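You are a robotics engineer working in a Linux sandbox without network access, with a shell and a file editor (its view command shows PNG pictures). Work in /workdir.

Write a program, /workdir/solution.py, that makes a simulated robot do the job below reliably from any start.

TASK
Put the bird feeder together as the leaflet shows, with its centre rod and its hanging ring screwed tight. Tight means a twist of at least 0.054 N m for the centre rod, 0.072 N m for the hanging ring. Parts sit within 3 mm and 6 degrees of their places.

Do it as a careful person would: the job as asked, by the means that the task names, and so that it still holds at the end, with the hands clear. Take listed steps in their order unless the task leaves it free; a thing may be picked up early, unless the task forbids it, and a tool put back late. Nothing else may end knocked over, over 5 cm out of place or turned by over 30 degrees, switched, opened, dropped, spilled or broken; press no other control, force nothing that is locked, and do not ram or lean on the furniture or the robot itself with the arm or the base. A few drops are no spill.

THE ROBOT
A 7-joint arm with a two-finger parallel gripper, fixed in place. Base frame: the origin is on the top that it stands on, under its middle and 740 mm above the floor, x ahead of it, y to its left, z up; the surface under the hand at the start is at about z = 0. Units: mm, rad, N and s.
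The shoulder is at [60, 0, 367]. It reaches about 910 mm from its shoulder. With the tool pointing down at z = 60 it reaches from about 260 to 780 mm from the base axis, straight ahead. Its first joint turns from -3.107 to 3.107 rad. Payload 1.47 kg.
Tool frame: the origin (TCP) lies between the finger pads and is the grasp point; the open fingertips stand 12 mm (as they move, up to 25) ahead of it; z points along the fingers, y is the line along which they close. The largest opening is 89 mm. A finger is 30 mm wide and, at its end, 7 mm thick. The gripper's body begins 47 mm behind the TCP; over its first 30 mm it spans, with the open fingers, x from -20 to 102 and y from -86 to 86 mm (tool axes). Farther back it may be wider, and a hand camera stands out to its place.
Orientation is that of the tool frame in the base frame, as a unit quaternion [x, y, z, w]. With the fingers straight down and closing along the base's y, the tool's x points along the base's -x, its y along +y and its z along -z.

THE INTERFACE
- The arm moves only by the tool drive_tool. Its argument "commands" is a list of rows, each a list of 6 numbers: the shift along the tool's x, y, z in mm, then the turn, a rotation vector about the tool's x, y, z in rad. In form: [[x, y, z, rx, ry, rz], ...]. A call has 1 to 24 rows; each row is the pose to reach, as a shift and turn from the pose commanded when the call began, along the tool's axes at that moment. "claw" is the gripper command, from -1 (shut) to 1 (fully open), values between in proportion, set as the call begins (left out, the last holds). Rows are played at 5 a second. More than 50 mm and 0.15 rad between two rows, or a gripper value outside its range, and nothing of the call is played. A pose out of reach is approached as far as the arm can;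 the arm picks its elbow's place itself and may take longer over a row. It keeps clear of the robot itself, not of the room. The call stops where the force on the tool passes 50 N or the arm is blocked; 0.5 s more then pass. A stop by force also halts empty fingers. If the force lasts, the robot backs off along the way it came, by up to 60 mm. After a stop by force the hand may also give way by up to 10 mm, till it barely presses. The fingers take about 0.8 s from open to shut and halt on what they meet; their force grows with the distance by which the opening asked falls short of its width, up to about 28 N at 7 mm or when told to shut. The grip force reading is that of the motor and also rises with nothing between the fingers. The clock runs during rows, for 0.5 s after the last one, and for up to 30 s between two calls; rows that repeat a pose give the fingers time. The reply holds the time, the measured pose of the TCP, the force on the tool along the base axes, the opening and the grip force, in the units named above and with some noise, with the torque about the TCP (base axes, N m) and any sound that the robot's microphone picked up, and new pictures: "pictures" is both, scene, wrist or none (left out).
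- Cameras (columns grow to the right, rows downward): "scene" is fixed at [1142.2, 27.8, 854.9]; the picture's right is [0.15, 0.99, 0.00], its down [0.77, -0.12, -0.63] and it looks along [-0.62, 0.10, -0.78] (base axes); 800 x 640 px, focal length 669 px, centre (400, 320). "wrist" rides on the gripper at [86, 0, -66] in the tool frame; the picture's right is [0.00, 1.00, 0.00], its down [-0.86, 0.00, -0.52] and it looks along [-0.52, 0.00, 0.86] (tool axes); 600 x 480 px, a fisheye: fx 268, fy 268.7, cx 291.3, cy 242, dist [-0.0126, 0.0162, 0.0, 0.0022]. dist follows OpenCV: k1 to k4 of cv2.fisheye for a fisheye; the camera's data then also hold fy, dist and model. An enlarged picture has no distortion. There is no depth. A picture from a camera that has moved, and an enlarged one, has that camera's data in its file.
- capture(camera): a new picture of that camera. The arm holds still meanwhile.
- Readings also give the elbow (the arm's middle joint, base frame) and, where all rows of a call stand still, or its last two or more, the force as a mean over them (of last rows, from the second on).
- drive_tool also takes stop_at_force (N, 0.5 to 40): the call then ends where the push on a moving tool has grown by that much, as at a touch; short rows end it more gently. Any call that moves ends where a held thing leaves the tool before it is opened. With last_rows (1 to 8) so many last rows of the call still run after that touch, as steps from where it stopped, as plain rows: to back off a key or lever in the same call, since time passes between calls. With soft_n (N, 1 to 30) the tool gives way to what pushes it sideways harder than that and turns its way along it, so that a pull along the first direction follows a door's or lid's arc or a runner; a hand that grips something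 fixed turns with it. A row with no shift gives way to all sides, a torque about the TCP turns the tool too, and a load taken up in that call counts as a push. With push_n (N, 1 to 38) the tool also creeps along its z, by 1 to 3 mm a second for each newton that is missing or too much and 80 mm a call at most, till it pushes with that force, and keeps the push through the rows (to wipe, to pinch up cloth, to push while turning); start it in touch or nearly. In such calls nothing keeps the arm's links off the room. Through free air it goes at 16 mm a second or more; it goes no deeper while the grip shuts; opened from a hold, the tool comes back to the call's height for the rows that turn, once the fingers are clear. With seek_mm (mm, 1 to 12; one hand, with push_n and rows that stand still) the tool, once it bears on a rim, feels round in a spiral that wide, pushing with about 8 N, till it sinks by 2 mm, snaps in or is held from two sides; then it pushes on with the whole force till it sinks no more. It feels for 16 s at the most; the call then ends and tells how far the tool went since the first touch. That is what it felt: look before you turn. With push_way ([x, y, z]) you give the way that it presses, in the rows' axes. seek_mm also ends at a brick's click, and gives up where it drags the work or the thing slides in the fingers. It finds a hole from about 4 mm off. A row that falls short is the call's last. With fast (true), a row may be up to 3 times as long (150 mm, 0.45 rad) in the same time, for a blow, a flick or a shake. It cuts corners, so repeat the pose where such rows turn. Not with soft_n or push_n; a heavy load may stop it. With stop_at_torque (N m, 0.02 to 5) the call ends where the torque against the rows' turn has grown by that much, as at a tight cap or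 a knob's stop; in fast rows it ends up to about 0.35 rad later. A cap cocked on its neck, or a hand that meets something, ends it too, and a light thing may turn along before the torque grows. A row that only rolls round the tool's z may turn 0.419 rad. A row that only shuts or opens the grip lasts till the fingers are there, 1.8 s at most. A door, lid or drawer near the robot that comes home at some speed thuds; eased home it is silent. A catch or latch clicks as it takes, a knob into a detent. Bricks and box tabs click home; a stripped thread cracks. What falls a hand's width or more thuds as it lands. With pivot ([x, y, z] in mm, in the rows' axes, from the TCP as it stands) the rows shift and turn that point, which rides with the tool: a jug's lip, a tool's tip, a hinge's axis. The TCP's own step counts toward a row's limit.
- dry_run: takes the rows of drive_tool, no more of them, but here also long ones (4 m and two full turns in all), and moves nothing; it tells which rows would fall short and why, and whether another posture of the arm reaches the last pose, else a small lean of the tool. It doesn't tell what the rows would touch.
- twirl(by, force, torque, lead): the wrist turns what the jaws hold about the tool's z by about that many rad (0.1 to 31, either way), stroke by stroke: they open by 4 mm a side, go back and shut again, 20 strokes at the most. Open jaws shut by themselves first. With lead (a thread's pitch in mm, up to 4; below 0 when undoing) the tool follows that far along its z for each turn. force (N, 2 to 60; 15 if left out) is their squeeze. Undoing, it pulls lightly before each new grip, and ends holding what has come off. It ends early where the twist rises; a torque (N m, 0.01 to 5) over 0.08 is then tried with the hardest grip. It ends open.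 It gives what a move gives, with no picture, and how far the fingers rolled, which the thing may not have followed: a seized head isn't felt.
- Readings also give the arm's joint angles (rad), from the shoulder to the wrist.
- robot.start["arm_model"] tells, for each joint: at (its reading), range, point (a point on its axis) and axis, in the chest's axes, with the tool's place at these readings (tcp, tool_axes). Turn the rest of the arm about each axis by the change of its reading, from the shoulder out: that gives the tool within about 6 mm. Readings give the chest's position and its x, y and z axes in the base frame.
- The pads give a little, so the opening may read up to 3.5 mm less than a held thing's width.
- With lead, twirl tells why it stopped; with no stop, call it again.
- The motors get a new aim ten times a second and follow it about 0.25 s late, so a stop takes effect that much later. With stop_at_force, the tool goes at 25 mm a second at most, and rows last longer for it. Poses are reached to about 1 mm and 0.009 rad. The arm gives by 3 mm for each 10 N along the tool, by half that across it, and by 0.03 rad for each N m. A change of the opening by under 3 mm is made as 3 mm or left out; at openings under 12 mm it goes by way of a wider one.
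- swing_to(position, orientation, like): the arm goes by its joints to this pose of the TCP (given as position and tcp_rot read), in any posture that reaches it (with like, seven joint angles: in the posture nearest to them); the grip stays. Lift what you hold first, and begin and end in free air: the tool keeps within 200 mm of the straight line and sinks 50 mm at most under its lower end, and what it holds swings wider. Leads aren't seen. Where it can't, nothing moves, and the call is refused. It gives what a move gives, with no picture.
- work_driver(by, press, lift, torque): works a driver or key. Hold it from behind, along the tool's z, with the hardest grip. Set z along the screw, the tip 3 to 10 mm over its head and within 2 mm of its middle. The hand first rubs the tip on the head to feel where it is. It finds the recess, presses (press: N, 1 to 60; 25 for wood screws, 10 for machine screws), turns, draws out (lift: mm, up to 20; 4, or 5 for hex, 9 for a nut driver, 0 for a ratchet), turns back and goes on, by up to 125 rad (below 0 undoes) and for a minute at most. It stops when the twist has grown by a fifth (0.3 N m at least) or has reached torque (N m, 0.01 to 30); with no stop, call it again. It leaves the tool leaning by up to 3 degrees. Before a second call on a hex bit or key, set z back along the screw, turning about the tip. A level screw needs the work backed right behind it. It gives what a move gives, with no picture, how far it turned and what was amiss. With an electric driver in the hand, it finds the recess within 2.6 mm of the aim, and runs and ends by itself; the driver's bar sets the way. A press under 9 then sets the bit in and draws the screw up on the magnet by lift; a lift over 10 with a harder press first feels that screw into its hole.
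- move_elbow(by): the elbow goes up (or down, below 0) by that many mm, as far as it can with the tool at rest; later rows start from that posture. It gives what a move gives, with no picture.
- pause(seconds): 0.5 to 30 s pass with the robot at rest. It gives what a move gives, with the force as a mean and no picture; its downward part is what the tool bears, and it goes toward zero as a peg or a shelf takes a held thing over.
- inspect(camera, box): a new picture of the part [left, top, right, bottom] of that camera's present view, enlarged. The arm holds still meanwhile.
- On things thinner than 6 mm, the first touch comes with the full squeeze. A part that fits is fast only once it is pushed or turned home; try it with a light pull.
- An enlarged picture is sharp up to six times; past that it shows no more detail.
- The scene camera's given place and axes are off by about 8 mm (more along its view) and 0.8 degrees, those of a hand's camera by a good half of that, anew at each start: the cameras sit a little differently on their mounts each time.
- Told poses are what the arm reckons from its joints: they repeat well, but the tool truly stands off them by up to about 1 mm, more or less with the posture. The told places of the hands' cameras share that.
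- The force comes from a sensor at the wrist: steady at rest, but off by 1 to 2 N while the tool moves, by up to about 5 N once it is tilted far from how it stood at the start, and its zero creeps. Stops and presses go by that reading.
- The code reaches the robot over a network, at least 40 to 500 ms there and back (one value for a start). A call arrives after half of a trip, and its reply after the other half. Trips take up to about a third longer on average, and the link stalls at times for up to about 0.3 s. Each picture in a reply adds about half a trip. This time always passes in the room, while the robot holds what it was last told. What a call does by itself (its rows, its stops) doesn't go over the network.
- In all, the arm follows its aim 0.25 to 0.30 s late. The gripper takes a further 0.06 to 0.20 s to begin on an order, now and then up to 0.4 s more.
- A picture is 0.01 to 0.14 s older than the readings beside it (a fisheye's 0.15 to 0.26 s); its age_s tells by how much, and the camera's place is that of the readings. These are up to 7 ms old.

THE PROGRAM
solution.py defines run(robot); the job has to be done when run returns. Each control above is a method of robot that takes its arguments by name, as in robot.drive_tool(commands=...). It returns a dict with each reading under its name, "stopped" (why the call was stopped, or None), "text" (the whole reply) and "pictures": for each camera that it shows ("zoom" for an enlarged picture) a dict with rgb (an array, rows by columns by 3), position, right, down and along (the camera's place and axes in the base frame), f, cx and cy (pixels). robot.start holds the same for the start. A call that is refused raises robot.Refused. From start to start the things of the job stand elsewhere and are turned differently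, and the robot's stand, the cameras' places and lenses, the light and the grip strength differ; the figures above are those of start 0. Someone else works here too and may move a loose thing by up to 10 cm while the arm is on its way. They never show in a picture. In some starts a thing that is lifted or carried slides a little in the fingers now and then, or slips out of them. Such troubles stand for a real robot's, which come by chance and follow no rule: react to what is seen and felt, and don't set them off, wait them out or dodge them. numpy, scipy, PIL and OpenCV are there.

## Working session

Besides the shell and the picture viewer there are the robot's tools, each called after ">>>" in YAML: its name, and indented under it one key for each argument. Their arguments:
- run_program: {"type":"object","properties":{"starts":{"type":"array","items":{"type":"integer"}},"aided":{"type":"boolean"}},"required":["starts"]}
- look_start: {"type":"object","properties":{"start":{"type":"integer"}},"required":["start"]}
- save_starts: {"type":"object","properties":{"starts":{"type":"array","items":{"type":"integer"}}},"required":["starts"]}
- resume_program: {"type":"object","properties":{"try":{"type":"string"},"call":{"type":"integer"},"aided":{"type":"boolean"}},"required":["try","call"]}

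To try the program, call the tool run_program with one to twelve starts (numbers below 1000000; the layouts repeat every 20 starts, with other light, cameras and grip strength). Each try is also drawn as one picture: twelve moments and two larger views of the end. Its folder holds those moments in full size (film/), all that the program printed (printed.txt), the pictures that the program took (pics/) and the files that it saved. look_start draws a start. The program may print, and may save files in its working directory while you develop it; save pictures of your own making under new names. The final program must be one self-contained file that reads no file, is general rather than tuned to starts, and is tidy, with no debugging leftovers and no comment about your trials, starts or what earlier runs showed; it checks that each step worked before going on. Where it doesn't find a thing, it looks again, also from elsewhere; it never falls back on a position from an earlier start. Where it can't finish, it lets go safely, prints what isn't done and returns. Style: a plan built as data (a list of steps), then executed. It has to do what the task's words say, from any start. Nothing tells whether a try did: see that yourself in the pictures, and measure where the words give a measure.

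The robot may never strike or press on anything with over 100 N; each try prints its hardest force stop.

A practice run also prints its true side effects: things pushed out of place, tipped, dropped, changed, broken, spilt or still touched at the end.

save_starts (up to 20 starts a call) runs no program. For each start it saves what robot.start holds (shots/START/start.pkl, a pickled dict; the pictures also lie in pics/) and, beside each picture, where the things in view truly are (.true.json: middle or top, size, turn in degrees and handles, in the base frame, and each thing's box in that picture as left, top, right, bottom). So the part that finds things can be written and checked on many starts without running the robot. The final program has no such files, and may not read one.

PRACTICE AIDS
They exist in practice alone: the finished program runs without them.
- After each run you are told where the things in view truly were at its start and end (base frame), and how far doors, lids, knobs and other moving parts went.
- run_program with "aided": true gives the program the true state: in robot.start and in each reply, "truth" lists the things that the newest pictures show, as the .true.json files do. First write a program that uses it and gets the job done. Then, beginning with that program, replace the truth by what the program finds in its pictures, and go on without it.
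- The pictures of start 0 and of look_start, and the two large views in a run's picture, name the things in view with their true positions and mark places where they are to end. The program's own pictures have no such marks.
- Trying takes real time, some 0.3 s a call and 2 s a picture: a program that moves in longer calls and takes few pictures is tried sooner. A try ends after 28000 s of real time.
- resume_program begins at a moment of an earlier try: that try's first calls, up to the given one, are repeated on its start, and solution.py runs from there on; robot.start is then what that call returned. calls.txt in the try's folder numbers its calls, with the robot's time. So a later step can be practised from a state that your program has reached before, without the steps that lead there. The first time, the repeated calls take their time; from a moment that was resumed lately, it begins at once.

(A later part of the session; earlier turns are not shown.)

>>> run_program:
  starts: [120,128,140,141,142,143,145,146,148,149,152,153]

```text
start 120: the program ran to its end; ended at 1243 s after 645 calls; force stops 0; side effects: none; picture: runs/029_start120/film.png
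truly, at the start (base frame, mm): feeder base middle [503.0, 42.0, 13.0], turned 139.0 degrees; seed cone middle [729.0, -30.0, 21.0], turned 133.0 degrees; grooved post middle [431.0, 255.0, 54.0], turned 135.0 degrees; clear pane middle [160.0, 221.0, 44.0], turned 135.0 degrees; perch middle [258.0, 124.0, 25.0], turned 135.0 degrees; grooved post middle [397.0, 289.0, 54.0], turned 135.0 degrees; clear pane middle [194.0, 255.0, 44.0], turned 135.0 degrees; perch middle [291.0, 157.0, 25.0], turned 135.0 degrees; grooved post middle [363.0, 323.0, 54.0], turned 135.0 degrees; clear pane middle [227.0, 288.0, 44.0], turned 135.0 degrees; perch middle [325.0, 190.0, 25.0], turned 135.0 degrees; grooved post middle [329.0, 356.0, 54.0], turned 135.0 degrees; clear pane middle [260.0, 321.0, 44.0], turned 135.0 degrees; perch middle [358.0, 224.0, 25.0], turned 135.0 degrees; top frame middle [815.0, -130.0, 16.0], turned 133.0 degrees; copper roof middle [640.0, -154.0, 24.0], turned 133.0 degrees
truly, at the end (base frame, mm): feeder base middle [504.0, 43.0, 13.0], turned 136.0 degrees; grooved post middle [503.0, 99.0, 58.0], turned 136.0 degrees; clear pane middle [532.0, 72.0, 66.0], turned 136.0 degrees; perch middle [562.0, 102.0, 29.0], turned 137.0 degrees; grooved post middle [506.0, -14.0, 58.0], turned 46.0 degrees; perch middle [447.0, -18.0, 29.0], turned -44.0 degrees; clear pane middle [534.0, 15.0, 66.0], turned 47.0 degrees; perch middle [565.0, -14.0, 29.0], turned 46.0 degrees; grooved post middle [561.0, 44.0, 58.0], turned 136.0 degrees; clear pane middle [476.0, 71.0, 66.0], turned 46.0 degrees; perch middle [445.0, 100.0, 29.0], turned -133.0 degrees; top frame middle [505.0, 43.0, 112.0], turned -134.0 degrees; copper roof middle [505.0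, 43.0, 136.0], turned 142.0 degrees; rain washer middle [505.0, 43.0, 159.0], turned 169.0 degrees; hanging ring middle [504.0, 43.0, 185.0], turned 85.0 degrees; pane tray middle [291.0, 253.0, 15.0], turned 135.0 degrees
== survey call 26 real 173
== rod 1 call 99 real 430
== cone call 125 real 529
== post 1 call 146 real 598
post 2: the part does not go in
post 2: the part does not go in
== post 2 call 239 real 932
== post 3 call 263 real 1014
== post 4 call 284 real 1094
== pane 1 call 309 real 1210
== pane 2 call 333 real 1323
== pane 3 call 357 real 1436
== pane 4 call 381 real 1556
== perch 1 call 404 real 1644
== perch 2 call 426 real 1731
== perch 3 call 449 real 1824
== perch 4 call 472 real 1908
== frame call 495 real 2014
== roof call 519 real 2111
washer: the fingers did not close on the part
== washer call 549 real 2194
== ring call 636 real 2826
review []
calls 645 pictures 140 real 2847 s cpu 231 s MB 330

start 128: the program ran to its end; ended at 1353 s after 668 calls; force stops 0; side effects: none; picture: runs/029_start128/film.png
truly, at the start (base frame, mm): feeder base middle [553.0, 12.0, 13.0], turned 134.0 degrees; seed cone middle [787.0, -32.0, 21.0], turned 137.0 degrees; grooved post middle [502.0, 255.0, 54.0], turned 135.0 degrees; clear pane middle [231.0, 221.0, 44.0], turned 135.0 degrees; perch middle [329.0, 124.0, 25.0], turned 135.0 degrees; grooved post middle [468.0, 289.0, 54.0], turned 135.0 degrees; clear pane middle [264.0, 255.0, 44.0], turned 135.0 degrees; perch middle [362.0, 157.0, 25.0], turned 135.0 degrees; grooved post middle [434.0, 323.0, 54.0], turned 135.0 degrees; clear pane middle [298.0, 288.0, 44.0], turned 135.0 degrees; perch middle [224.0, 104.0, 5.0], turned 131.0 degrees; grooved post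 middle [400.0, 356.0, 54.0], turned 135.0 degrees; clear pane middle [331.0, 321.0, 44.0], turned 135.0 degrees; perch middle [428.0, 224.0, 25.0], turned 135.0 degrees; top frame middle [881.0, -125.0, 16.0], turned 137.0 degrees; copper roof middle [708.0, -162.0, 24.0], turned 137.0 degrees
truly, at the end (base frame, mm): feeder base middle [555.0, 12.0, 13.0], turned 133.0 degrees; seed cone middle [555.0, 13.0, 25.0], turned -4.0 degrees; grooved post middle [557.0, 69.0, 58.0], turned 132.0 degrees; clear pane middle [584.0, 39.0, 66.0], turned -48.0 degrees; perch middle [616.0, 68.0, 29.0], turned 132.0 degrees; perch middle [493.0, -44.0, 29.0], turned -47.0 degrees; grooved post middle [498.0, 15.0, 58.0], turned 132.0 degrees; perch middle [611.0, -49.0, 29.0], turned -137.0 degrees; grooved post middle [611.0, 10.0, 58.0], turned 133.0 degrees; clear pane middle [528.0, 42.0, 66.0], turned 43.0 degrees; perch middle [498.0, 73.0, 29.0], turned -137.0 degrees; top frame middle [555.0, 12.0, 112.0], turned -138.0 degrees; copper roof middle [555.0, 12.0, 136.0], turned 149.0 degrees; rain washer middle [555.0, 12.0, 159.0], turned 104.0 degrees; hanging ring middle [555.0, 12.0, 185.0], turned 87.0 degrees; pane tray middle [362.0, 253.0, 15.0], turned 135.0 degrees
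== survey call 26 real 208
== rod 1 call 97 real 455
== cone call 124 real 568
== post 1 call 145 real 638
== post 2 call 166 real 714
== post 3 call 188 real 783
== post 4 call 209 real 855
== pane 1 call 234 real 968
== pane 2 call 258 real 1082
== pane 3 call 282 real 1220
== pane 4 call 307 real 1349
== perch 1 call 330 real 1428
== perch 2 call 427 real 1798
== perch 3 call 455 real 1905
== perch 4 call 484 real 2008
== frame call 507 real 2121
== roof call 531 real 2208
washer: the fingers did not close on the part
== washer call 568 real 2327
== ring call 657 real 2915
review []
calls 666 pictures 161 real 2936 s cpu 289 s MB 378

start 140: the program ran to its end; ended at 1304 s after 573 calls; force stops 0; side effects: none; picture: runs/029_start140/film.png
truly, at the start (base frame, mm): feeder base middle [503.0, 42.0, 13.0], turned 139.0 degrees; seed cone middle [729.0, -30.0, 21.0], turned 133.0 degrees; grooved post middle [431.0, 255.0, 54.0], turned 135.0 degrees; clear pane middle [160.0, 221.0, 44.0], turned 135.0 degrees; perch middle [258.0, 124.0, 25.0], turned 135.0 degrees; grooved post middle [397.0, 289.0, 54.0], turned 135.0 degrees; clear pane middle [194.0, 255.0, 44.0], turned 135.0 degrees; perch middle [291.0, 157.0, 25.0], turned 135.0 degrees; grooved post middle [363.0, 323.0, 54.0], turned 135.0 degrees; clear pane middle [227.0, 288.0, 44.0], turned 135.0 degrees; perch middle [325.0, 190.0, 25.0], turned 135.0 degrees; grooved post middle [329.0, 356.0, 54.0], turned 135.0 degrees; clear pane middle [260.0, 321.0, 44.0], turned 135.0 degrees; perch middle [358.0, 224.0, 25.0], turned 135.0 degrees; top frame middle [815.0, -130.0, 16.0], turned 133.0 degrees; copper roof middle [640.0, -154.0, 24.0], turned 133.0 degrees
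truly, at the end (base frame, mm): feeder base middle [506.0, 41.0, 13.0], turned 136.0 degrees; grooved post middle [504.0, 98.0, 58.0], turned 137.0 degrees; clear pane middle [534.0, 70.0, 66.0], turned 136.0 degrees; perch middle [563.0, 101.0, 29.0], turned 137.0 degrees; grooved post middle [507.0, -15.0, 58.0], turned 46.0 degrees; perch middle [449.0, -19.0, 29.0], turned -43.0 degrees; clear pane middle [535.0, 14.0, 66.0], turned 46.0 degrees; perch middle [566.0, -16.0, 29.0], turned 46.0 degrees; grooved post middle [563.0, 43.0, 58.0], turned 137.0 degrees; clear pane middle [477.0, 69.0, 66.0], turned 47.0 degrees; perch middle [446.0, 99.0, 29.0], turned -134.0 degrees; top frame middle [506.0, 41.0, 112.0], turned -133.0 degrees; copper roof middle [506.0, 41.0, 136.0], turned 151.0 degrees; rain washer middle [506.0, 41.0, 159.0], turned -175.0 degrees; hanging ring middle [506.0, 42.0, 185.0], turned 169.0 degrees; pane tray middle [291.0, 253.0, 15.0], turned 135.0 degrees
== survey call 26 real 184
== rod 1 call 97 real 469
== cone call 123 real 578
== post 1 call 143 real 651
== post 2 call 164 real 730
== post 3 call 188 real 819
== post 4 call 209 real 896
== pane 1 call 234 real 1017
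== pane 2 call 258 real 1153
== pane 3 call 282 real 1274
== pane 4 call 306 real 1399
== perch 1 call 328 real 1480
== perch 2 call 355 real 1589
== perch 3 call 379 real 1692
== perch 4 call 407 real 1812
== frame call 430 real 1921
== roof call 454 real 2028
== washer call 475 real 2109
== ring call 564 real 2792
review []
calls 573 pictures 133 real 2815 s cpu 220 s MB 349

start 141: the program ran to its end; ended at 1717 s after 850 calls; force stops 0; side effects: none; picture: runs/029_start141/film.png
truly, at the start (base frame, mm): feeder base middle [578.0, 41.0, 13.0], turned 134.0 degrees; seed cone middle [786.0, -44.0, 21.0], turned 135.0 degrees; grooved post middle [502.0, 255.0, 54.0], turned 135.0 degrees; clear pane middle [231.0, 221.0, 44.0], turned 135.0 degrees; perch middle [329.0, 124.0, 25.0], turned 135.0 degrees; grooved post middle [468.0, 289.0, 54.0], turned 135.0 degrees; clear pane middle [264.0, 255.0, 44.0], turned 135.0 degrees; perch middle [362.0, 157.0, 25.0], turned 135.0 degrees; grooved post middle [404.0, 293.0, 18.0], turned 135.0 degrees; clear pane middle [298.0, 288.0, 44.0], turned 135.0 degrees; perch middle [448.0, 367.0, 13.0], turned -51.0 degrees; grooved post middle [400.0, 356.0, 54.0], turned 135.0 degrees; clear pane middle [331.0, 321.0, 44.0], turned 135.0 degrees; perch middle [428.0, 224.0, 25.0], turned 135.0 degrees; top frame middle [876.0, -141.0, 16.0], turned 135.0 degrees; copper roof middle [701.0, -171.0, 24.0], turned 135.0 degrees
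truly, at the end (base frame, mm): feeder base middle [575.0, 42.0, 13.0], turned 132.0 degrees; grooved post middle [577.0, 98.0, 58.0], turned 132.0 degrees; clear pane middle [604.0, 69.0, 66.0], turned -47.0 degrees; perch middle [636.0, 98.0, 29.0], turned 132.0 degrees; grooved post middle [572.0, -15.0, 58.0], turned 133.0 degrees; perch middle [514.0, -14.0, 29.0], turned -48.0 degrees; grooved post middle [631.0, 39.0, 58.0], turned -138.0 degrees; clear pane middle [602.0, 12.0, 66.0], turned 43.0 degrees; perch middle [631.0, -19.0, 29.0], turned -138.0 degrees; clear pane middle [548.0, 71.0, 66.0], turned 43.0 degrees; perch middle [519.0, 103.0, 29.0], turned -138.0 degrees; copper roof middle [575.0, 42.0, 136.0], turned 154.0 degrees; rain washer middle [575.0, 42.0, 159.0], turned -164.0 degrees; hanging ring middle [575.0, 42.0, 185.0], turned 171.0 degrees; pane tray middle [362.0, 253.0, 15.0], turned 135.0 degrees; feeder leaflet middle [413.0, -201.0, 133.0], turned 130.0 degrees
== survey call 26 real 259
== rod 1 call 103 real 510
== cone call 129 real 614
== post 1 call 151 real 682
== post 2 call 172 real 756
post 3: no grip is in reach
== post 3 call 206 real 886
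== post 4 call 266 real 1113
== pane 1 call 291 real 1223
== pane 2 call 315 real 1331
== pane 3 call 339 real 1458
== pane 4 call 364 real 1583
perch 1: nothing bears the part in its place
perch 1: the part does not show in its place
perch 1: the part is not where it was seen
== perch 1 call 491 real 2132
== perch 2 call 591 real 2503
== perch 3 call 614 real 2574
== perch 4 call 638 real 2643
frame: the part does not go in
== frame call 706 real 2979
== roof call 730 real 3059
== washer call 751 real 3121
== ring call 840 real 3699
review []
calls 849 pictures 198 real 3721 s cpu 492 s MB 396

start 142: the simulator could not run this start; take another

start 143: the program ran to its end; ended at 1273 s after 588 calls; force stops 0; side effects: none; picture: runs/029_start143/film.png
truly, at the start (base frame, mm): feeder base middle [571.0, 108.0, 13.0], turned 132.0 degrees; seed cone middle [801.0, 42.0, 21.0], turned 128.0 degrees; grooved post middle [502.0, 325.0, 54.0], turned 135.0 degrees; clear pane middle [231.0, 292.0, 44.0], turned 135.0 degrees; perch middle [329.0, 195.0, 25.0], turned 135.0 degrees; grooved post middle [468.0, 359.0, 54.0], turned 135.0 degrees; clear pane middle [264.0, 325.0, 44.0], turned 135.0 degrees; perch middle [362.0, 228.0, 25.0], turned 135.0 degrees; grooved post middle [434.0, 393.0, 54.0], turned 135.0 degrees; clear pane middle [298.0, 359.0, 44.0], turned 135.0 degrees; perch middle [395.0, 261.0, 25.0], turned 135.0 degrees; grooved post middle [400.0, 427.0, 54.0], turned 135.0 degrees; clear pane middle [331.0, 392.0, 44.0], turned 135.0 degrees; perch middle [428.0, 294.0, 25.0], turned 135.0 degrees; top frame middle [878.0, -65.0, 16.0], turned 128.0 degrees; copper roof middle [701.0, -74.0, 24.0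], turned 128.0 degrees
truly, at the end (base frame, mm): feeder base middle [572.0, 104.0, 13.0], turned 125.0 degrees; grooved post middle [582.0, 160.0, 58.0], turned 125.0 degrees; clear pane middle [605.0, 127.0, 66.0], turned -54.0 degrees; perch middle [640.0, 152.0, 29.0], turned 126.0 degrees; grooved post middle [563.0, 48.0, 58.0], turned 125.0 degrees; perch middle [505.0, 56.0, 29.0], turned -55.0 degrees; grooved post middle [516.0, 114.0, 58.0], turned 125.0 degrees; clear pane middle [596.0, 72.0, 66.0], turned 35.0 degrees; perch middle [620.0, 36.0, 29.0], turned 35.0 degrees; grooved post middle [628.0, 95.0, 58.0], turned 125.0 degrees; clear pane middle [549.0, 137.0, 66.0], turned 35.0 degrees; perch middle [524.0, 172.0, 29.0], turned -145.0 degrees; top frame middle [573.0, 104.0, 112.0], turned 35.0 degrees; copper roof middle [572.0, 103.0, 136.0], turned 148.0 degrees; rain washer middle [572.0, 104.0, 159.0], turned 146.0 degrees; hanging ring middle [572.0, 104.0, 185.0], turned 153.0 degrees
== survey call 27 real 196
== rod 1 call 100 real 473
== cone call 127 real 583
== post 1 call 147 real 655
== post 2 call 168 real 738
== post 3 call 191 real 824
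== post 4 call 213 real 905
pane 1: the part slipped out of the fingers
== pane 1 call 253 real 1055
== pane 2 call 276 real 1186
== pane 3 call 300 real 1322
== pane 4 call 326 real 1457
== perch 1 call 349 real 1535
== perch 2 call 371 real 1620
== perch 3 call 394 real 1717
== perch 4 call 418 real 1818
== frame call 442 real 1939
== roof call 467 real 2058
== washer call 488 real 2140
== ring call 578 real 2859
review []
calls 587 pictures 137 real 2882 s cpu 232 s MB 342

start 145: the program ran to its end; ended at 1282 s after 636 calls; force stops 0; side effects: none; picture: runs/029_start145/film.png
truly, at the start (base frame, mm): feeder base middle [426.0, 63.0, 13.0], turned 38.0 degrees; seed cone middle [382.0, -157.0, 21.0], turned 46.0 degrees; grooved post middle [679.0, 134.0, 54.0], turned 45.0 degrees; clear pane middle [646.0, 405.0, 44.0], turned 45.0 degrees; perch middle [569.0, 434.0, 5.0], turned -124.0 degrees; grooved post middle [713.0, 168.0, 54.0], turned 45.0 degrees; clear pane middle [679.0, 372.0, 44.0], turned 45.0 degrees; perch middle [581.0, 274.0, 25.0], turned 45.0 degrees; grooved post middle [747.0, 202.0, 54.0], turned 45.0 degrees; clear pane middle [712.0, 339.0, 44.0], turned 45.0 degrees; perch middle [614.0, 241.0, 25.0], turned 45.0 degrees; grooved post middle [781.0, 236.0, 54.0], turned 45.0 degrees; clear pane middle [745.0, 305.0, 44.0], turned 45.0 degrees; perch middle [648.0, 208.0, 25.0], turned 45.0 degrees; top frame middle [287.0, -249.0, 16.0], turned 46.0 degrees; copper roof middle [254.0, -75.0, 24.0], turned 46.0 degrees
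truly, at the end (base frame, mm): feeder base middle [428.0, 64.0, 13.0], turned 39.0 degrees; grooved post middle [434.0, 120.0, 58.0], turned 39.0 degrees; perch middle [492.0, 116.0, 29.0], turned 129.0 degrees; grooved post middle [421.0, 8.0, 58.0], turned 39.0 degrees; clear pane middle [397.0, 39.0, 66.0], turned 129.0 degrees; perch middle [363.0, 12.0, 29.0], turned -51.0 degrees; grooved post middle [371.0, 70.0, 58.0], turned 39.0 degrees; clear pane middle [452.0, 33.0, 66.0], turned 39.0 degrees; perch middle [479.0, -1.0, 29.0], turned 39.0 degrees; grooved post middle [484.0, 57.0, 58.0], turned 129.0 degrees; clear pane middle [403.0, 95.0, 66.0], turned 38.0 degrees; perch middle [376.0, 128.0, 29.0], turned 39.0 degrees; top frame middle [428.0, 64.0, 112.0], turned 129.0 degrees; copper roof middle [428.0, 63.0, 136.0], turned 77.0 degrees; rain washer middle [428.0, 64.0, 159.0], turned 112.0 degrees; hanging ring middle [428.0, 64.0, 185.0], turned -101.0 degrees
== survey call 26 real 211
== rod 1 call 97 real 474
== cone call 123 real 569
== post 1 call 144 real 633
== post 2 call 164 real 703
== post 3 call 185 real 776
== post 4 call 207 real 857
== pane 1 call 255 real 1072
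== pane 2 call 277 real 1180
== pane 3 call 300 real 1292
== pane 4 call 324 real 1410
== perch 1 call 345 real 1477
== perch 2 call 367 real 1551
== perch 3 call 388 real 1632
== perch 4 call 462 real 1890
== frame call 485 real 2003
== roof call 509 real 2100
== washer call 532 real 2183
== ring call 627 real 2817
review []
calls 636 pictures 155 real 2838 s cpu 281 s MB 339

start 146: the program ran to its end; ended at 1138 s after 562 calls; force stops 0; side effects: none; picture: runs/029_start146/film.png
truly, at the start (base frame, mm): feeder base middle [594.0, 37.0, 13.0], turned 132.0 degrees; seed cone middle [786.0, -44.0, 21.0], turned 135.0 degrees; grooved post middle [488.0, 245.0, 54.0], turned 131.0 degrees; clear pane middle [215.0, 233.0, 44.0], turned 131.0 degrees; perch middle [305.0, 128.0, 25.0], turned 131.0 degrees; grooved post middle [457.0, 281.0, 54.0], turned 131.0 degrees; clear pane middle [251.0, 263.0, 44.0], turned 131.0 degrees; perch middle [341.0, 158.0, 25.0], turned 131.0 degrees; grooved post middle [425.0, 318.0, 54.0], turned 131.0 degrees; clear pane middle [287.0, 294.0, 44.0], turned 131.0 degrees; perch middle [376.0, 189.0, 25.0], turned 131.0 degrees; grooved post middle [394.0, 354.0, 54.0], turned 131.0 degrees; clear pane middle [322.0, 324.0, 44.0], turned 131.0 degrees; perch middle [412.0, 219.0, 25.0], turned 131.0 degrees; top frame middle [876.0, -141.0, 16.0], turned 135.0 degrees; copper roof middle [701.0, -171.0, 24.0], turned 135.0 degrees
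truly, at the end (base frame, mm): feeder base middle [596.0, 32.0, 13.0], turned 127.0 degrees; seed cone middle [596.0, 31.0, 25.0], turned -167.0 degrees; grooved post middle [604.0, 88.0, 58.0], turned 127.0 degrees; clear pane middle [628.0, 56.0, 66.0], turned -53.0 degrees; perch middle [662.0, 82.0, 29.0], turned 127.0 degrees; perch middle [530.0, -18.0, 29.0], turned -53.0 degrees; grooved post middle [540.0, 40.0, 58.0], turned 127.0 degrees; perch middle [646.0, -34.0, 29.0], turned 38.0 degrees; grooved post middle [652.0, 24.0, 58.0], turned 128.0 degrees; clear pane middle [572.0, 63.0, 66.0], turned 37.0 degrees; perch middle [546.0, 98.0, 29.0], turned -143.0 degrees; top frame middle [596.0, 32.0, 112.0], turned -142.0 degrees; copper roof middle [596.0, 31.0, 136.0], turned 157.0 degrees; rain washer middle [596.0, 32.0, 159.0], turned 111.0 degrees; hanging ring middle [596.0, 32.0, 185.0], turned 160.0 degrees; feeder leaflet middle [373.0, -163.0, 133.0], turned 135.0 degrees
== survey call 26 real 173
== rod 1 call 94 real 425
== cone call 121 real 537
== post 1 call 142 real 607
== post 2 call 163 real 682
== post 3 call 185 real 760
== post 4 call 207 real 841
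== pane 1 call 231 real 956
== pane 2 call 255 real 1078
== pane 3 call 279 real 1212
== pane 4 call 304 real 1342
== perch 1 call 327 real 1415
== perch 2 call 349 real 1502
== perch 3 call 372 real 1594
== perch 4 call 395 real 1694
== frame call 418 real 1821
== roof call 443 real 1930
== washer call 464 real 2003
== ring call 553 real 2650
review []
calls 562 pictures 133 real 2672 s cpu 221 s MB 380

start 148: the program ran to its end; ended at 1472 s after 694 calls; force stops 0; side effects: none; picture: runs/029_start148/film.png
truly, at the start (base frame, mm): feeder base middle [553.0, 12.0, 13.0], turned 134.0 degrees; seed cone middle [787.0, -32.0, 21.0], turned 137.0 degrees; grooved post middle [502.0, 255.0, 54.0], turned 135.0 degrees; clear pane middle [231.0, 221.0, 44.0], turned 135.0 degrees; perch middle [329.0, 124.0, 25.0], turned 135.0 degrees; grooved post middle [468.0, 289.0, 54.0], turned 135.0 degrees; clear pane middle [264.0, 255.0, 44.0], turned 135.0 degrees; perch middle [362.0, 157.0, 25.0], turned 135.0 degrees; grooved post middle [434.0, 323.0, 54.0], turned 135.0 degrees; clear pane middle [298.0, 288.0, 44.0], turned 135.0 degrees; perch middle [224.0, 104.0, 5.0], turned 131.0 degrees; grooved post middle [400.0, 356.0, 54.0], turned 135.0 degrees; clear pane middle [331.0, 321.0, 44.0], turned 135.0 degrees; perch middle [428.0, 224.0, 25.0], turned 135.0 degrees; top frame middle [881.0, -125.0, 16.0], turned 137.0 degrees; copper roof middle [708.0, -162.0, 24.0], turned 137.0 degrees
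truly, at the end (base frame, mm): feeder base middle [554.0, 11.0, 13.0], turned 132.0 degrees; grooved post middle [557.0, 68.0, 58.0], turned 132.0 degrees; clear pane middle [584.0, 38.0, 66.0], turned -48.0 degrees; perch middle [616.0, 67.0, 29.0], turned 132.0 degrees; grooved post middle [552.0, -45.0, 58.0], turned 42.0 degrees; perch middle [493.0, -45.0, 29.0], turned -48.0 degrees; clear pane middle [582.0, -18.0, 66.0], turned 42.0 degrees; perch middle [611.0, -50.0, 29.0], turned -138.0 degrees; grooved post middle [611.0, 9.0, 58.0], turned 132.0 degrees; clear pane middle [528.0, 41.0, 66.0], turned 42.0 degrees; perch middle [499.0, 73.0, 29.0], turned -138.0 degrees; top frame middle [555.0, 12.0, 112.0], turned -138.0 degrees; copper roof middle [555.0, 11.0, 136.0], turned 154.0 degrees; rain washer middle [555.0, 11.0, 159.0], turned -164.0 degrees; hanging ring middle [555.0, 11.0, 185.0], turned 165.0 degrees; pane tray middle [363.0, 254.0, 15.0], turned 135.0 degrees
== survey call 26 real 223
== rod 1 call 103 real 492
== cone call 129 real 610
== post 1 call 150 real 680
== post 2 call 171 real 765
== post 3 call 194 real 838
== post 4 call 215 real 914
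== pane 1 call 240 real 1029
== pane 2 call 264 real 1152
== pane 3 call 288 real 1282
== pane 4 call 314 real 1402
== perch 1 call 337 real 1475
perch 2: there is no clear way for the arm
perch 2: there is no clear way for the arm
perch 2: there is no clear way for the arm
perch 2: there is no clear way for the arm
perch 2: there is no clear way for the arm
perch 2: there is no clear way for the arm
perch 2: the part was set down
perch 2: the fingers did not close on the part
perch 2: the part is not where it was seen
== perch 2 call 467 real 2073
== perch 3 call 490 real 2159
== perch 4 call 515 real 2241
== frame call 538 real 2344
== roof call 562 real 2445
== washer call 583 real 2515
== ring call 671 real 3081
review []
calls 680 pictures 159 real 3103 s cpu 358 s MB 429

start 149: the program ran to its end; ended at 1157 s after 588 calls; force stops 0; side effects: none; picture: runs/029_start149/film.png
truly, at the start (base frame, mm): feeder base middle [419.0, 65.0, 13.0], turned 43.0 degrees; seed cone middle [381.0, -156.0, 21.0], turned 46.0 degrees; grooved post middle [679.0, 134.0, 54.0], turned 45.0 degrees; clear pane middle [646.0, 405.0, 44.0], turned 45.0 degrees; perch middle [548.0, 308.0, 25.0], turned 45.0 degrees; grooved post middle [713.0, 168.0, 54.0], turned 45.0 degrees; clear pane middle [679.0, 372.0, 44.0], turned 45.0 degrees; perch middle [581.0, 274.0, 25.0], turned 45.0 degrees; grooved post middle [747.0, 202.0, 54.0], turned 45.0 degrees; clear pane middle [712.0, 339.0, 44.0], turned 45.0 degrees; perch middle [614.0, 241.0, 25.0], turned 45.0 degrees; grooved post middle [781.0, 236.0, 54.0], turned 45.0 degrees; clear pane middle [745.0, 305.0, 44.0], turned 45.0 degrees; perch middle [648.0, 208.0, 25.0], turned 45.0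 degrees; top frame middle [286.0, -248.0, 16.0], turned 46.0 degrees; copper roof middle [252.0, -74.0, 24.0], turned 46.0 degrees
truly, at the end (base frame, mm): feeder base middle [420.0, 64.0, 13.0], turned 42.0 degrees; grooved post middle [423.0, 121.0, 58.0], turned 42.0 degrees; perch middle [482.0, 120.0, 29.0], turned -48.0 degrees; grooved post middle [417.0, 8.0, 58.0], turned 42.0 degrees; clear pane middle [391.0, 37.0, 66.0], turned 132.0 degrees; perch middle [359.0, 8.0, 29.0], turned -48.0 degrees; grooved post middle [363.0, 67.0, 58.0], turned 43.0 degrees; clear pane middle [447.0, 35.0, 66.0], turned 42.0 degrees; perch middle [476.0, 3.0, 29.0], turned 42.0 degrees; grooved post middle [476.0, 61.0, 58.0], turned 132.0 degrees; clear pane middle [393.0, 94.0, 66.0], turned 42.0 degrees; perch middle [364.0, 125.0, 29.0], turned 42.0 degrees; top frame middle [420.0, 64.0, 112.0], turned 133.0 degrees; copper roof middle [419.0, 64.0, 136.0], turned 76.0 degrees; rain washer middle [420.0, 64.0, 159.0], turned 108.0 degrees; hanging ring middle [420.0, 64.0, 185.0], turned -13.0 degrees
== survey call 26 real 182
== rod 1 call 100 real 455
== cone call 126 real 551
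== post 1 call 147 real 617
== post 2 call 167 real 686
== post 3 call 188 real 757
== post 4 call 210 real 839
== pane 1 call 258 real 1079
== pane 2 call 280 real 1200
== pane 3 call 303 real 1311
== pane 4 call 327 real 1424
== perch 1 call 348 real 1492
== perch 2 call 370 real 1569
== perch 3 call 394 real 1671
== perch 4 call 416 real 1754
== frame call 441 real 1872
== roof call 465 real 1971
== washer call 488 real 2050
== ring call 579 real 2677
review []
calls 588 pictures 140 real 2700 s cpu 240 s MB 323

start 152: the program ran to its end; ended at 1213 s after 594 calls; force stops 0; side effects: none; picture: runs/029_start152/film.png
truly, at the start (base frame, mm): feeder base middle [588.0, 38.0, 13.0], turned 137.0 degrees; seed cone middle [786.0, -38.0, 21.0], turned 129.0 degrees; grooved post middle [502.0, 255.0, 54.0], turned 135.0 degrees; clear pane middle [231.0, 221.0, 44.0], turned 135.0 degrees; perch middle [329.0, 124.0, 25.0], turned 135.0 degrees; grooved post middle [468.0, 289.0, 54.0], turned 135.0 degrees; clear pane middle [264.0, 255.0, 44.0], turned 135.0 degrees; perch middle [362.0, 157.0, 25.0], turned 135.0 degrees; grooved post middle [434.0, 323.0, 54.0], turned 135.0 degrees; clear pane middle [298.0, 288.0, 44.0], turned 135.0 degrees; perch middle [395.0, 190.0, 25.0], turned 135.0 degrees; grooved post middle [400.0, 356.0, 54.0], turned 135.0 degrees; clear pane middle [331.0, 321.0, 44.0], turned 135.0 degrees; perch middle [428.0, 224.0, 25.0], turned 135.0 degrees; top frame middle [865.0, -143.0, 16.0], turned 129.0 degrees; copper roof middle [689.0, -156.0, 24.0], turned 129.0 degrees
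truly, at the end (base frame, mm): feeder base middle [587.0, 37.0, 13.0], turned 137.0 degrees; clear pane middle [615.0, 66.0, 66.0], turned -42.0 degrees; perch middle [644.0, 98.0, 29.0], turned 137.0 degrees; grooved post middle [590.0, -20.0, 58.0], turned 47.0 degrees; perch middle [531.0, -25.0, 29.0], turned -43.0 degrees; clear pane middle [617.0, 10.0, 66.0], turned 47.0 degrees; perch middle [648.0, -20.0, 29.0], turned 48.0 degrees; grooved post middle [644.0, 39.0, 58.0], turned 137.0 degrees; perch middle [527.0, 93.0, 29.0], turned -133.0 degrees; top frame middle [587.0, 36.0, 112.0], turned 47.0 degrees; copper roof middle [588.0, 37.0, 136.0], turned 154.0 degrees; rain washer middle [587.0, 37.0, 159.0], turned -163.0 degrees; hanging ring middle [587.0, 36.0, 185.0], turned -174.0 degrees; feeder leaflet middle [361.0, -160.0, 133.0], turned 137.0 degrees; roof tray middle [760.0, -149.0, 6.0], turned 129.0 degrees
== survey call 26 real 309
== rod 1 call 118 real 618
== cone call 144 real 732
== post 1 call 165 real 797
== post 2 call 186 real 864
== post 3 call 209 real 940
== post 4 call 230 real 1016
== pane 1 call 255 real 1129
== pane 2 call 279 real 1240
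== pane 3 call 303 real 1351
== pane 4 call 329 real 1483
== perch 1 call 352 real 1564
== perch 2 call 374 real 1653
== perch 3 call 402 real 1770
== perch 4 call 426 real 1871
== frame call 450 real 1975
== roof call 476 real 2078
== washer call 497 real 2158
== ring call 585 real 2791
review []
calls 594 pictures 133 real 2813 s cpu 289 s MB 371

start 153: the program ran to its end; ended at 1222 s after 598 calls; force stops 0; side effects: none; picture: runs/029_start153/film.png
truly, at the start (base frame, mm): feeder base middle [412.0, 70.0, 13.0], turned 43.0 degrees; seed cone middle [383.0, -154.0, 21.0], turned 48.0 degrees; grooved post middle [682.0, 133.0, 54.0], turned 48.0 degrees; clear pane middle [636.0, 401.0, 44.0], turned 48.0 degrees; perch middle [543.0, 299.0, 25.0], turned 48.0 degrees; grooved post middle [715.0, 168.0, 54.0], turned 48.0 degrees; clear pane middle [671.0, 370.0, 44.0], turned 48.0 degrees; perch middle [578.0, 268.0, 25.0], turned 48.0 degrees; grooved post middle [747.0, 203.0, 54.0], turned 48.0 degrees; clear pane middle [706.0, 338.0, 44.0], turned 48.0 degrees; perch middle [613.0, 236.0, 25.0], turned 48.0 degrees; grooved post middle [779.0, 239.0, 54.0], turned 48.0 degrees; clear pane middle [741.0, 307.0, 44.0], turned 48.0 degrees; perch middle [527.0, 321.0, 25.0], turned 47.0 degrees; top frame middle [290.0, -248.0, 16.0], turned 48.0 degrees; copper roof middle [252.0, -75.0, 24.0], turned 48.0 degrees
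truly, at the end (base frame, mm): feeder base middle [413.0, 68.0, 13.0], turned 40.0 degrees; grooved post middle [418.0, 124.0, 58.0], turned 40.0 degrees; perch middle [477.0, 122.0, 29.0], turned -50.0 degrees; grooved post middle [408.0, 11.0, 58.0], turned 41.0 degrees; clear pane middle [383.0, 41.0, 66.0], turned 130.0 degrees; perch middle [350.0, 14.0, 29.0], turned -50.0 degrees; grooved post middle [357.0, 72.0, 58.0], turned 41.0 degrees; clear pane middle [439.0, 37.0, 66.0], turned 41.0 degrees; perch middle [467.0, 4.0, 29.0], turned 40.0 degrees; grooved post middle [469.0, 63.0, 58.0], turned 130.0 degrees; clear pane middle [387.0, 98.0, 66.0], turned 40.0 degrees; perch middle [359.0, 131.0, 29.0], turned 40.0 degrees; copper roof middle [413.0, 67.0, 136.0], turned 77.0 degrees; rain washer middle [413.0, 67.0, 159.0], turned 115.0 degrees; hanging ring middle [413.0, 68.0, 185.0], turned -73.0 degrees; feeder leaflet middle [268.0, 275.0, 133.0], turned 46.0 degrees
== survey call 26 real 196
== rod 1 call 107 real 483
== cone call 133 real 590
== post 1 call 155 real 662
== post 2 call 175 real 729
== post 3 call 197 real 807
== post 4 call 219 real 884
== pane 1 call 267 real 1133
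== pane 2 call 289 real 1253
== pane 3 call 312 real 1388
== pane 4 call 336 real 1505
== perch 1 call 358 real 1581
== perch 2 call 380 real 1658
== perch 3 call 400 real 1740
== perch 4 call 422 real 1831
== frame call 447 real 1942
== roof call 472 real 2060
== washer call 495 real 2149
== ring call 589 real 2822
review []
calls 598 pictures 142 real 2843 s cpu 245 s MB 339
```

```bash
cd /workdir; grep -c leant runs/029_*/calls.log; cat dev/s2.py | head -40; cd runs/029_start120; awk '/plan post 2/{f=1} /plan post 3/{f=0} f' dbg.log | cut -c1-200 | head -90
```

```text
runs/029_start120/calls.log:0
runs/029_start128/calls.log:0
runs/029_start140/calls.log:0
runs/029_start141/calls.log:0
runs/029_start143/calls.log:0
runs/029_start145/calls.log:0
runs/029_start146/calls.log:0
runs/029_start148/calls.log:0
runs/029_start149/calls.log:0
runs/029_start152/calls.log:0
runs/029_start153/calls.log:0
import re,sys,ast,collections,glob
# kinds of messages in replies: s2.py RUNPREFIX
C=collections.defaultdict(list)
for f in sorted(glob.glob(f'/workdir/runs/{sys.argv[1]}*/calls.log')):
    for l in open(f):
        m=re.search(r'\] (\[[\'"].*\]) [\d.]+s$',l)
        if m:
            for x in ast.literal_eval(m[1]):
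                if not x.startswith(('mean force','stops so far','hardest')): C[re.sub(r'-?[\d.]+','N',x)[:130]].append(f.split('/')[-2].split('start')[1]+'#'+l.split()[0])
for k,v in sorted(C.items(),key=lambda kv:-len(kv[1])): print(len(v),k,v[:6] if len(v)<40 else '')
#146 p31 plan post 2 final grip 0 [397.76 290.49 108.99  45.33]
#149 p32 confirm post 2 0.98 [-0.48 -0.35 -0.04 -0.25]
#152 p32 gap 15.9 [-0.1  0.2  0.1]
#158 p34 follow base 0.89 [ 0.14  0.19 -0.27 -0.01]
#159 p35 side view 0.89 [0.67 0.31 0.18] [-1.48  4.72  1.88]
#159 p35 merits [[15.0, 21.0], [18.0, 24.0], [18.0, 24.0], [9.0, 11.0], [13.0, 9.0], [12.0, 9.0], [4.0, 17.0], [5.0, 10.0], [2.0, 9.0], [11.0, -4.0], [9.0, -4.0], [7.0, -8.0], [9.0, 4.0], [-1.0, -7.0]
#159 p35 load 0.93 [-0.42  0.07 -0.19] [ 0.04  1.99 -0.15] ['0.90/281', '0.97/223']
#161 p35 lower [ 0.41 -0.18 14.99] [ 0.3 -0.4  0. ]
#163 p35 lower [ 0.34 -0.31 15.29] [-0.6 -0.3  0.4]
#165 p35 lower [ 0.25 -0.25 15.  ] [-0.2 -0.1  0.3]
#167 p35 lower [ 0.1  -0.13 15.19] [ 1.  -0.5  0.3]
#169 p35 lower [-0.33 -0.24 15.3 ] [0.9 0.  0.2]
#171 p35 lower [-0.1  -0.31 15.1 ] [-0.4 -0.2  0.3]
#173 p35 lower [ 0.4  -0.06 15.1 ] [-0.1 -0.2  0.2]
#175 p35 lower [-0.27  0.1  14.99] [ 1.3 -0.7  0.3]
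#177 p35 lower [-0.84  0.01 15.3 ] [ 1.1 -0.2  0.3]
#179 p35 lower [-0.79  0.05 15.  ] [ 0.2 -0.2  0.2]
#181 p35 lower [-0.09 -1.68 16.69] [-0.1 -0.2 -0.4]
#183 p35 lower [ 1.62 -1.23 14.8 ] [ 0.2 -0.5  0. ]
#185 p35 lower [ 1.74 -1.28 14.8 ] [-0.3 -1.6  0.6]
#187 p35 lower [ 1.42  1.64 17.2 ] [-0.2 -0.7  0.5]
#189 p35 lower [ 1.16  2.69 17.5 ] [-0.4 -0.5  0.1]
#189 p35 !! post 2: the part does not go in
#194 p37 follow base 0.92 [-0.12  0.32 -0.3  -0.02]
#195 p38 side view 0.92 [ 0.61  0.36 -0.46] [-2.48  3.09  1.13]
#195 p38 merits [[13.0, 26.0], [18.0, 29.0], [15.0, 22.0], [13.0, 14.0], [9.0, 8.0], [8.0, 13.0], [9.0, 11.0], [5.0, 11.0], [-1.0, 9.0], [0.0, -3.0], [15.0, 32.0], [12.0, -7.0], [11.0, 5.0], [-7.0, -1
#195 p38 load 0.95 [ 0.11 -0.41  0.02] [-0.2   0.34  1.43] ['0.92/279', '0.99/217']
#197 p38 lower [ 0.12  0.03 15.12] [ 0.  -0.6  0.4]
#199 p38 lower [-0.06 -0.18 15.32] [-0.6 -0.7  0.5]
#201 p38 lower [ 0.35 -0.5  15.22] [ 0.2 -0.6  0.1]
#203 p38 lower [ 0.35 -0.32 15.32] [ 0.  -0.5  0.3]
#205 p38 lower [ 0.25 -0.52 15.22] [ 0.2 -0.2  0.4]
#207 p38 lower [ 0.39 -1.11 15.21] [-0.4 -0.3  0.3]
#209 p38 lower [ 0.45 -1.02 15.11] [-0.2 -1.6  0.5]
#211 p38 lower [-1.68  1.96 17.62] [-0.3 -0.3  0.2]
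#213 p38 lower [-2.38  0.56 17.52] [ 0.  -0.2  0.4]
#215 p38 lower [-1.68 -1.04 17.62] [ 0.  -0.1  0.1]
#217 p38 lower [ 0.98 -1.59 15.12] [ 1.6 -0.5  0.3]
#219 p38 lower [ 0.87 -1.76 14.92] [ 0.1 -0.3  0.2]
#221 p38 lower [ 1.39 -1.6  14.91] [ 0.4 -0.6  0. ]
#223 p38 lower [ 1.4  -1.38 15.22] [ 0.2 -2.5  0.6]
#225 p38 lower [ 0.58  1.9  17.32] [-0.2 -0.9  0.2]
#225 p38 !! post 2: the part does not go in
#230 p40 follow base 0.91 [ 0.12  0.01 -0.53  0.03]
#231 p41 side view 0.92 [ 0.67  0.13 -0.76] [-2.66  2.96  1.06]
#231 p41 merits [[13.0, 26.0], [13.0, 29.0], [13.0, 28.0], [5.0, 10.0], [10.0, 11.0], [7.0, 6.0], [3.0, 10.0], [4.0, 3.0], [0.0, 9.0], [2.0, -12.0], [24.0, -4.0], [6.0, -9.0], [12.0, 0.0], [-3.0, -7.0
#231 p41 load 0.88 [-0.41  0.18  0.05] [ 0.11 -0.89  0.33] ['0.82/279', '0.96/224']
#234 p41 lower [-0.2  -0.08 -0.15] [-1.   0.   0.7]
#239 p43 follow base 0.92 [-0.08 -0.15 -0.62  0.07]
#239 p43 above post 2 0.95 [ 0.24 -0.18 -0.03] 0.91 1.4
#239 p43 !! == post 2 call 239 real 932
```

```bash
cd /workdir/runs; for s in 120 128; do echo == $s; awk '/plan washer/{f=1} /plan ring/{f=0} f' 029_start$s/dbg.log | cut -c1-220 | head -30; grep -h 'spot washer' 029_start$s/dbg.log; done
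```

```text
== 120
#519 p119 plan washer final grip 1 [ 760.9  -217.9    32.73  -19.8 ]
#523 p120 confirm washer 0.94 [-0.89  0.16 -0.04  0.  ]
#526 p120 gap 25.7 [ 0.4 -0.2  0.1]
#529 p120 !! washer: the fingers did not close on the part
#529 p120 plan washer final grip 1 [ 760.19 -216.85   32.69   -4.8 ]
#532 p121 confirm washer 0.93 [ 0.22 -0.33 -0.01  0.  ]
#535 p121 gap 29.7 [ 0.6 -0.3 -0.3]
#540 p123 follow base 0.80 [ 0.33  0.11 -0.19 -0.34]
#541 p124 side view 0.84 [ 0.7  -0.14 -0.78] [-1.49  1.01 -1.7 ]
#541 p124 load 0.92 [-1.77  1.3   0.1 ] [-0.63 -0.17 -1.07] ['0.94/220', '0.84/46']
#544 p124 lower [0.34 0.19 2.03] [-1.3 -0.3  4. ]
#549 p126 follow base 0.75 [ 0.11 -0.32  0.05 -0.07]
#549 p126 above washer 0.90 [-0.89 -0.19 -0.67] 0.91 0.3
#549 p126 !! == washer call 549 real 2194
#26 p9 spot washer 0.91 [ 757.62 -216.72    4.     10.2     0.  ]
== 128
#531 p137 plan washer final grip 3 [ 827.69 -215.56   32.97  -15.95]
#535 p138 confirm washer 0.91 [-0.34 -0.48  0.05  0.  ]
#538 p138 gap 25.6 [-0.4  0.   0. ]
#541 p138 !! washer: the fingers did not close on the part
#541 p138 plan washer final grip 3 [ 827.32 -216.22   33.02   -0.95]
#544 p139 confirm washer 0.91 [0.1  0.38 0.   0.  ]
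#547 p139 gap 29.6 [ 0.  -1.1  1.3]
#552 p141 follow base 0.71 [ 0.25 -0.15  0.29  0.03]
#553 p142 side view 0.81 [0.11 0.79 1.75] [-0.72  8.48  6.68]
#553 p142 merits [[74.0, 2.0], [74.0, 18.0], [73.0, 2.0], [18.0, 17.0], [65.0, -6.0], [-30.0, -1.0], [-7.0, -5.0], [-41.0, -8.0], [-8.0, -11.0], [-9.0, 18.0], [-18.0, 6.0], [-43.0, -10.0], [-48.0, 2.0], [-45.0, -17.0], [
#553 p142 load 0.92 [-0.58  0.77 -0.07] [ 3.63 -3.15 -2.48] ['0.92/223', '0.76/20']
#553 p142 replan (True, 'base')
#559 p144 follow base 0.82 [ 0.14 -0.22  0.38 -0.04]
#560 p145 side view 0.81 [0.27 1.09 1.44] [1.46 7.56 6.33]
#560 p145 load 0.83 [-0.25  0.18  0.07] [0.4  0.13 1.44] ['0.94/223', '0.25/45']
#563 p145 lower [0.83 0.21 2.29] [-2.   0.   2.7]
#568 p147 follow base 0.70 [-0.21  0.04  0.46  0.36]
#568 p147 above washer 0.92 [0.81 0.09 0.9 ] 0.91 1.4
#568 p147 !! == washer call 568 real 2327
#26 p9 spot washer 0.78 [ 828.36 -215.75    4.     29.05    0.  ]
```

```bash
cd /workdir/runs; for s in 120; do sed -n '523,536p' 029_start$s/calls.log | cut -c1-330; done; echo; sed -n '159,164p;232,235p' 029_start120/calls.log | cut -c1-330; echo; grep -h -A3 'confirm washer' 02[5-9]_*/dbg.log | grep ' gap ' | awk '{print $4}' | sort -n | uniq -c | tr '\n' ';'
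```

```text
523 inspect {'camera': 'wrist', 'box': [246, 202, 332, 288]} pic 120
524 drive_tool {} 1 [-0.8   0.15 21.83 -0.    0.    0.  ] -> 993.6 [750.2, -214.0, 70.4] f [0.3, 0.0, -0.7] m [-0.03, 0.05, 0.02] gap 41.3 q [-0.29  1.06 -0.02  1.26  0.01  0.56  0.04] [] 1.1s
525 drive_tool {'stop_at_force': 7} 11 [ 0.05  0.06 39.87 -0.    0.    0.  ] -> 996.5 [759.9, -218.0, 32.5] f [0.5, -0.1, -0.2] m [-0.02, 0.08, 0.03] gap 41.3 q [-0.29  1.19 -0.02  1.13  0.01  0.56  0.05] [] 3.0s
526 drive_tool {'claw': -0.3707865168539326} 2 [0. 0. 0. 0. 0. 0.] -> 997.7 [759.9, -218.2, 32.9] f [0.4, -0.2, 0.1] m [-0.01, 0.06, 0.03] gap 25.7 q [-0.29  1.19 -0.02  1.13  0.01  0.56  0.05] ['mean force: [0.42, -0.24, -0.05]'] 2.3s
527 drive_tool {'claw': -0.08089887640449445} 2 [0. 0. 0. 0. 0. 0.] -> 998.9 [759.9, -218.2, 32.9] f [0.4, -0.3, -0.4] m [0.0, 0.06, 0.03] gap 41.3 q [-0.29  1.19 -0.02  1.13  0.01  0.56  0.05] ['mean force: [0.47, -0.24, -0.25]'] 2.2s
528 drive_tool {} 4 [  0.05   0.35 -25.16   0.     0.     0.  ] -> 1000.4 [753.6, -215.4, 56.9] f [0.5, -0.3, -0.6] m [0.0, 0.07, 0.03] gap 41.3 q [-0.29  1.1  -0.02  1.21  0.01  0.56  0.05] [] 1.4s
529 drive_tool {} 5 [  0.05   0.09 -37.01   0.     0.     0.  ] -> 1002.0 [744.7, -212.6, 93.1] f [0.5, -0.3, -0.5] m [0.0, 0.07, 0.03] gap 41.3 q [-0.28  0.99 -0.02  1.32  0.01  0.57  0.05] ['mean force: [0.38, -0.17, -0.41]'] 1.5s
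530 drive_tool {} 4 [ 0.44  2.67  0.35  0.07 -0.   -0.26] -> 1003.8 [744.5, -215.9, 92.8] f [0.6, 0.0, -0.5] m [-0.03, 0.09, 0.03] gap 41.3 q [-0.38  1.    0.09  1.3  -0.02  0.59 -0.24] [] 1.5s
531 drive_tool {} 1 [0. 0. 0. 0. 0. 0.] -> 1004.7 [744.5, -215.8, 92.9] f [0.6, -0.1, -0.5] m [-0.02, 0.08, 0.03] gap 41.3 q [-0.38  1.    0.09  1.3  -0.02  0.59 -0.24] ['mean force: [0.53, -0.06, -0.41]'] 0.7s
532 inspect {'camera': 'wrist', 'box': [245, 203, 331, 289]} pic 121
533 drive_tool {} 1 [ 0.12  0.22 22.12  0.   -0.   -0.  ] -> 1005.9 [749.9, -215.9, 70.8] f [0.2, 0.1, -0.8] m [-0.05, 0.02, 0.03] gap 41.3 q [-0.37  1.07  0.09  1.24 -0.02  0.58 -0.24] [] 1.1s
534 drive_tool {'stop_at_force': 7} 11 [ 0.07  0.05 39.93  0.    0.   -0.  ] -> 1008.7 [760.5, -217.1, 32.6] f [0.5, -0.2, -0.4] m [0.0, 0.07, 0.04] gap 41.3 q [-0.36  1.2   0.08  1.11 -0.02  0.58 -0.24] [] 2.4s
535 drive_tool {'claw': -0.3707865168539326} 2 [0. 0. 0. 0. 0. 0.] -> 1010.8 [760.6, -217.0, 33.0] f [0.6, -0.3, -0.3] m [0.01, 0.09, 0.04] gap 29.7 q [-0.37  1.2   0.09  1.11 -0.02  0.58 -0.25] ['mean force: [0.39, -0.18, -0.11]'] 3.1s
536 drive_tool {'stop_at_force': 14} 5 [  4.08  -0.16 -14.73   0.    -0.    -0.  ] -> 1012.4 [761.2, -216.9, 48.0] f [0.4, -0.3, -0.7] m [0.01, 0.05, 0.03] gap 29.7 q [-0.37  1.16  0.09  1.13 -0.02  0.59 -0.25] [] 2.4s

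159 inspect {'camera': 'scene', 'box': [252, 256, 405, 409]} pic 35
160 drive_tool {} 2 [ 0.48 -0.45  0.33 -0.   -0.   -0.04] -> 329.4 [506.4, -14.0, 150.3] f [-0.2, 0.0, -0.3] m [-0.01, -0.02, 0.0] gap 15.9 q [ 0.17  0.23 -0.2   2.34  0.09  0.57  0.63] [] 7.0s
161 drive_tool {'stop_at_force': 8.0} 24 [ 0.08  0.23 35.58 -0.   -0.   -0.  ] -> 333.9 [506.6, -14.3, 127.6] f [0.3, -0.4, 0.0] m [-0.01, -0.02, 0.0] gap 15.9 q [ 0.21  0.29 -0.23  2.33  0.14  0.52  0.59] ["stopped in row 20: the force on the tool changed by as much as was asked; the commanded pose now lies on the row's line, a
162 drive_tool {} 2 [-0.01  0.03 -2.51 -0.   -0.   -0.01] -> 335.0 [506.4, -14.2, 130.5] f [-0.2, -0.1, -0.2] m [0.0, -0.02, 0.0] gap 15.9 q [ 0.21  0.29 -0.23  2.33  0.13  0.53  0.58] [] 2.2s
163 drive_tool {'stop_at_force': 8.0} 18 [ 0.06  0.15 25.55  0.   -0.   -0.  ] -> 336.7 [506.8, -14.3, 127.9] f [-0.6, -0.3, 0.4] m [0.03, 0.01, -0.01] gap 15.9 q [ 0.21  0.29 -0.23  2.33  0.14  0.53  0.58] ["stopped in row 6: the force on the tool changed by as much as was asked; the commanded pose now lies on the row's line, a
164 drive_tool {} 2 [-0.05  0.07 -2.51  0.   -0.    0.03] -> 337.8 [506.5, -14.2, 130.1] f [-0.1, -0.2, -0.4] m [0.02, -0.01, 0.01] gap 15.9 q [ 0.21  0.29 -0.24  2.33  0.14  0.53  0.6 ] [] 2.2s
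232 drive_tool {} 2 [ 0.55  0.16  0.23 -0.    0.01  0.02] -> 439.3 [505.9, -13.8, 150.0] f [0.0, -0.3, -0.4] m [0.03, 0.01, 0.02] gap 15.9 q [ 0.22  0.22 -0.25  2.36  0.08  0.54  0.65] [] 6.8s
233 drive_tool {'stop_at_force': 8.0} 24 [-0.96  0.22 35.58  0.    0.   -0.  ] -> 444.8 [506.1, -14.2, 116.7] f [-2.2, 0.3, 5.3] m [-0.03, 0.14, -0.14] gap 15.9 q [ 0.21  0.32 -0.22  2.36  0.12  0.46  0.62] [] 11.0s
234 drive_tool {'stop_at_force': 8.0} 8 [-0.3   0.03 10.7   0.    0.   -0.  ] -> 446.8 [505.9, -14.0, 112.0] f [-1.0, 0.0, 0.7] m [0.0, 0.01, -0.09] gap 15.9 q [ 0.2   0.33 -0.22  2.36  0.13  0.44  0.61] ["stopped in row 7: the force on the tool changed by as much as was asked; the commanded pose now lies on the row's line, as f
235 drive_tool {'claw': -0.4202247191011236} 2 [0. 0. 0. 0. 0. 0.] -> 448.3 [505.9, -14.0, 112.0] f [0.0, -0.3, 0.0] m [0.03, 0.01, 0.01] gap 26.5 q [ 0.2   0.33 -0.22  2.36  0.13  0.44  0.61] ['mean force: [-0.2, -0.26, 0.01]'] 4.3s

      1 25.6;      1 25.7;      1 26.8;      1 27.9;      1 28.3;      1 28.4;      3 28.5;      1 28.7;      8 28.8;      3 28.9;      3 29.0;      2 29.1;      5 29.2;      3 29.3;      1 29.4;      2 29.5;      6 29.6;      2 29.7;      2 30.0;      2 30.1;
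```

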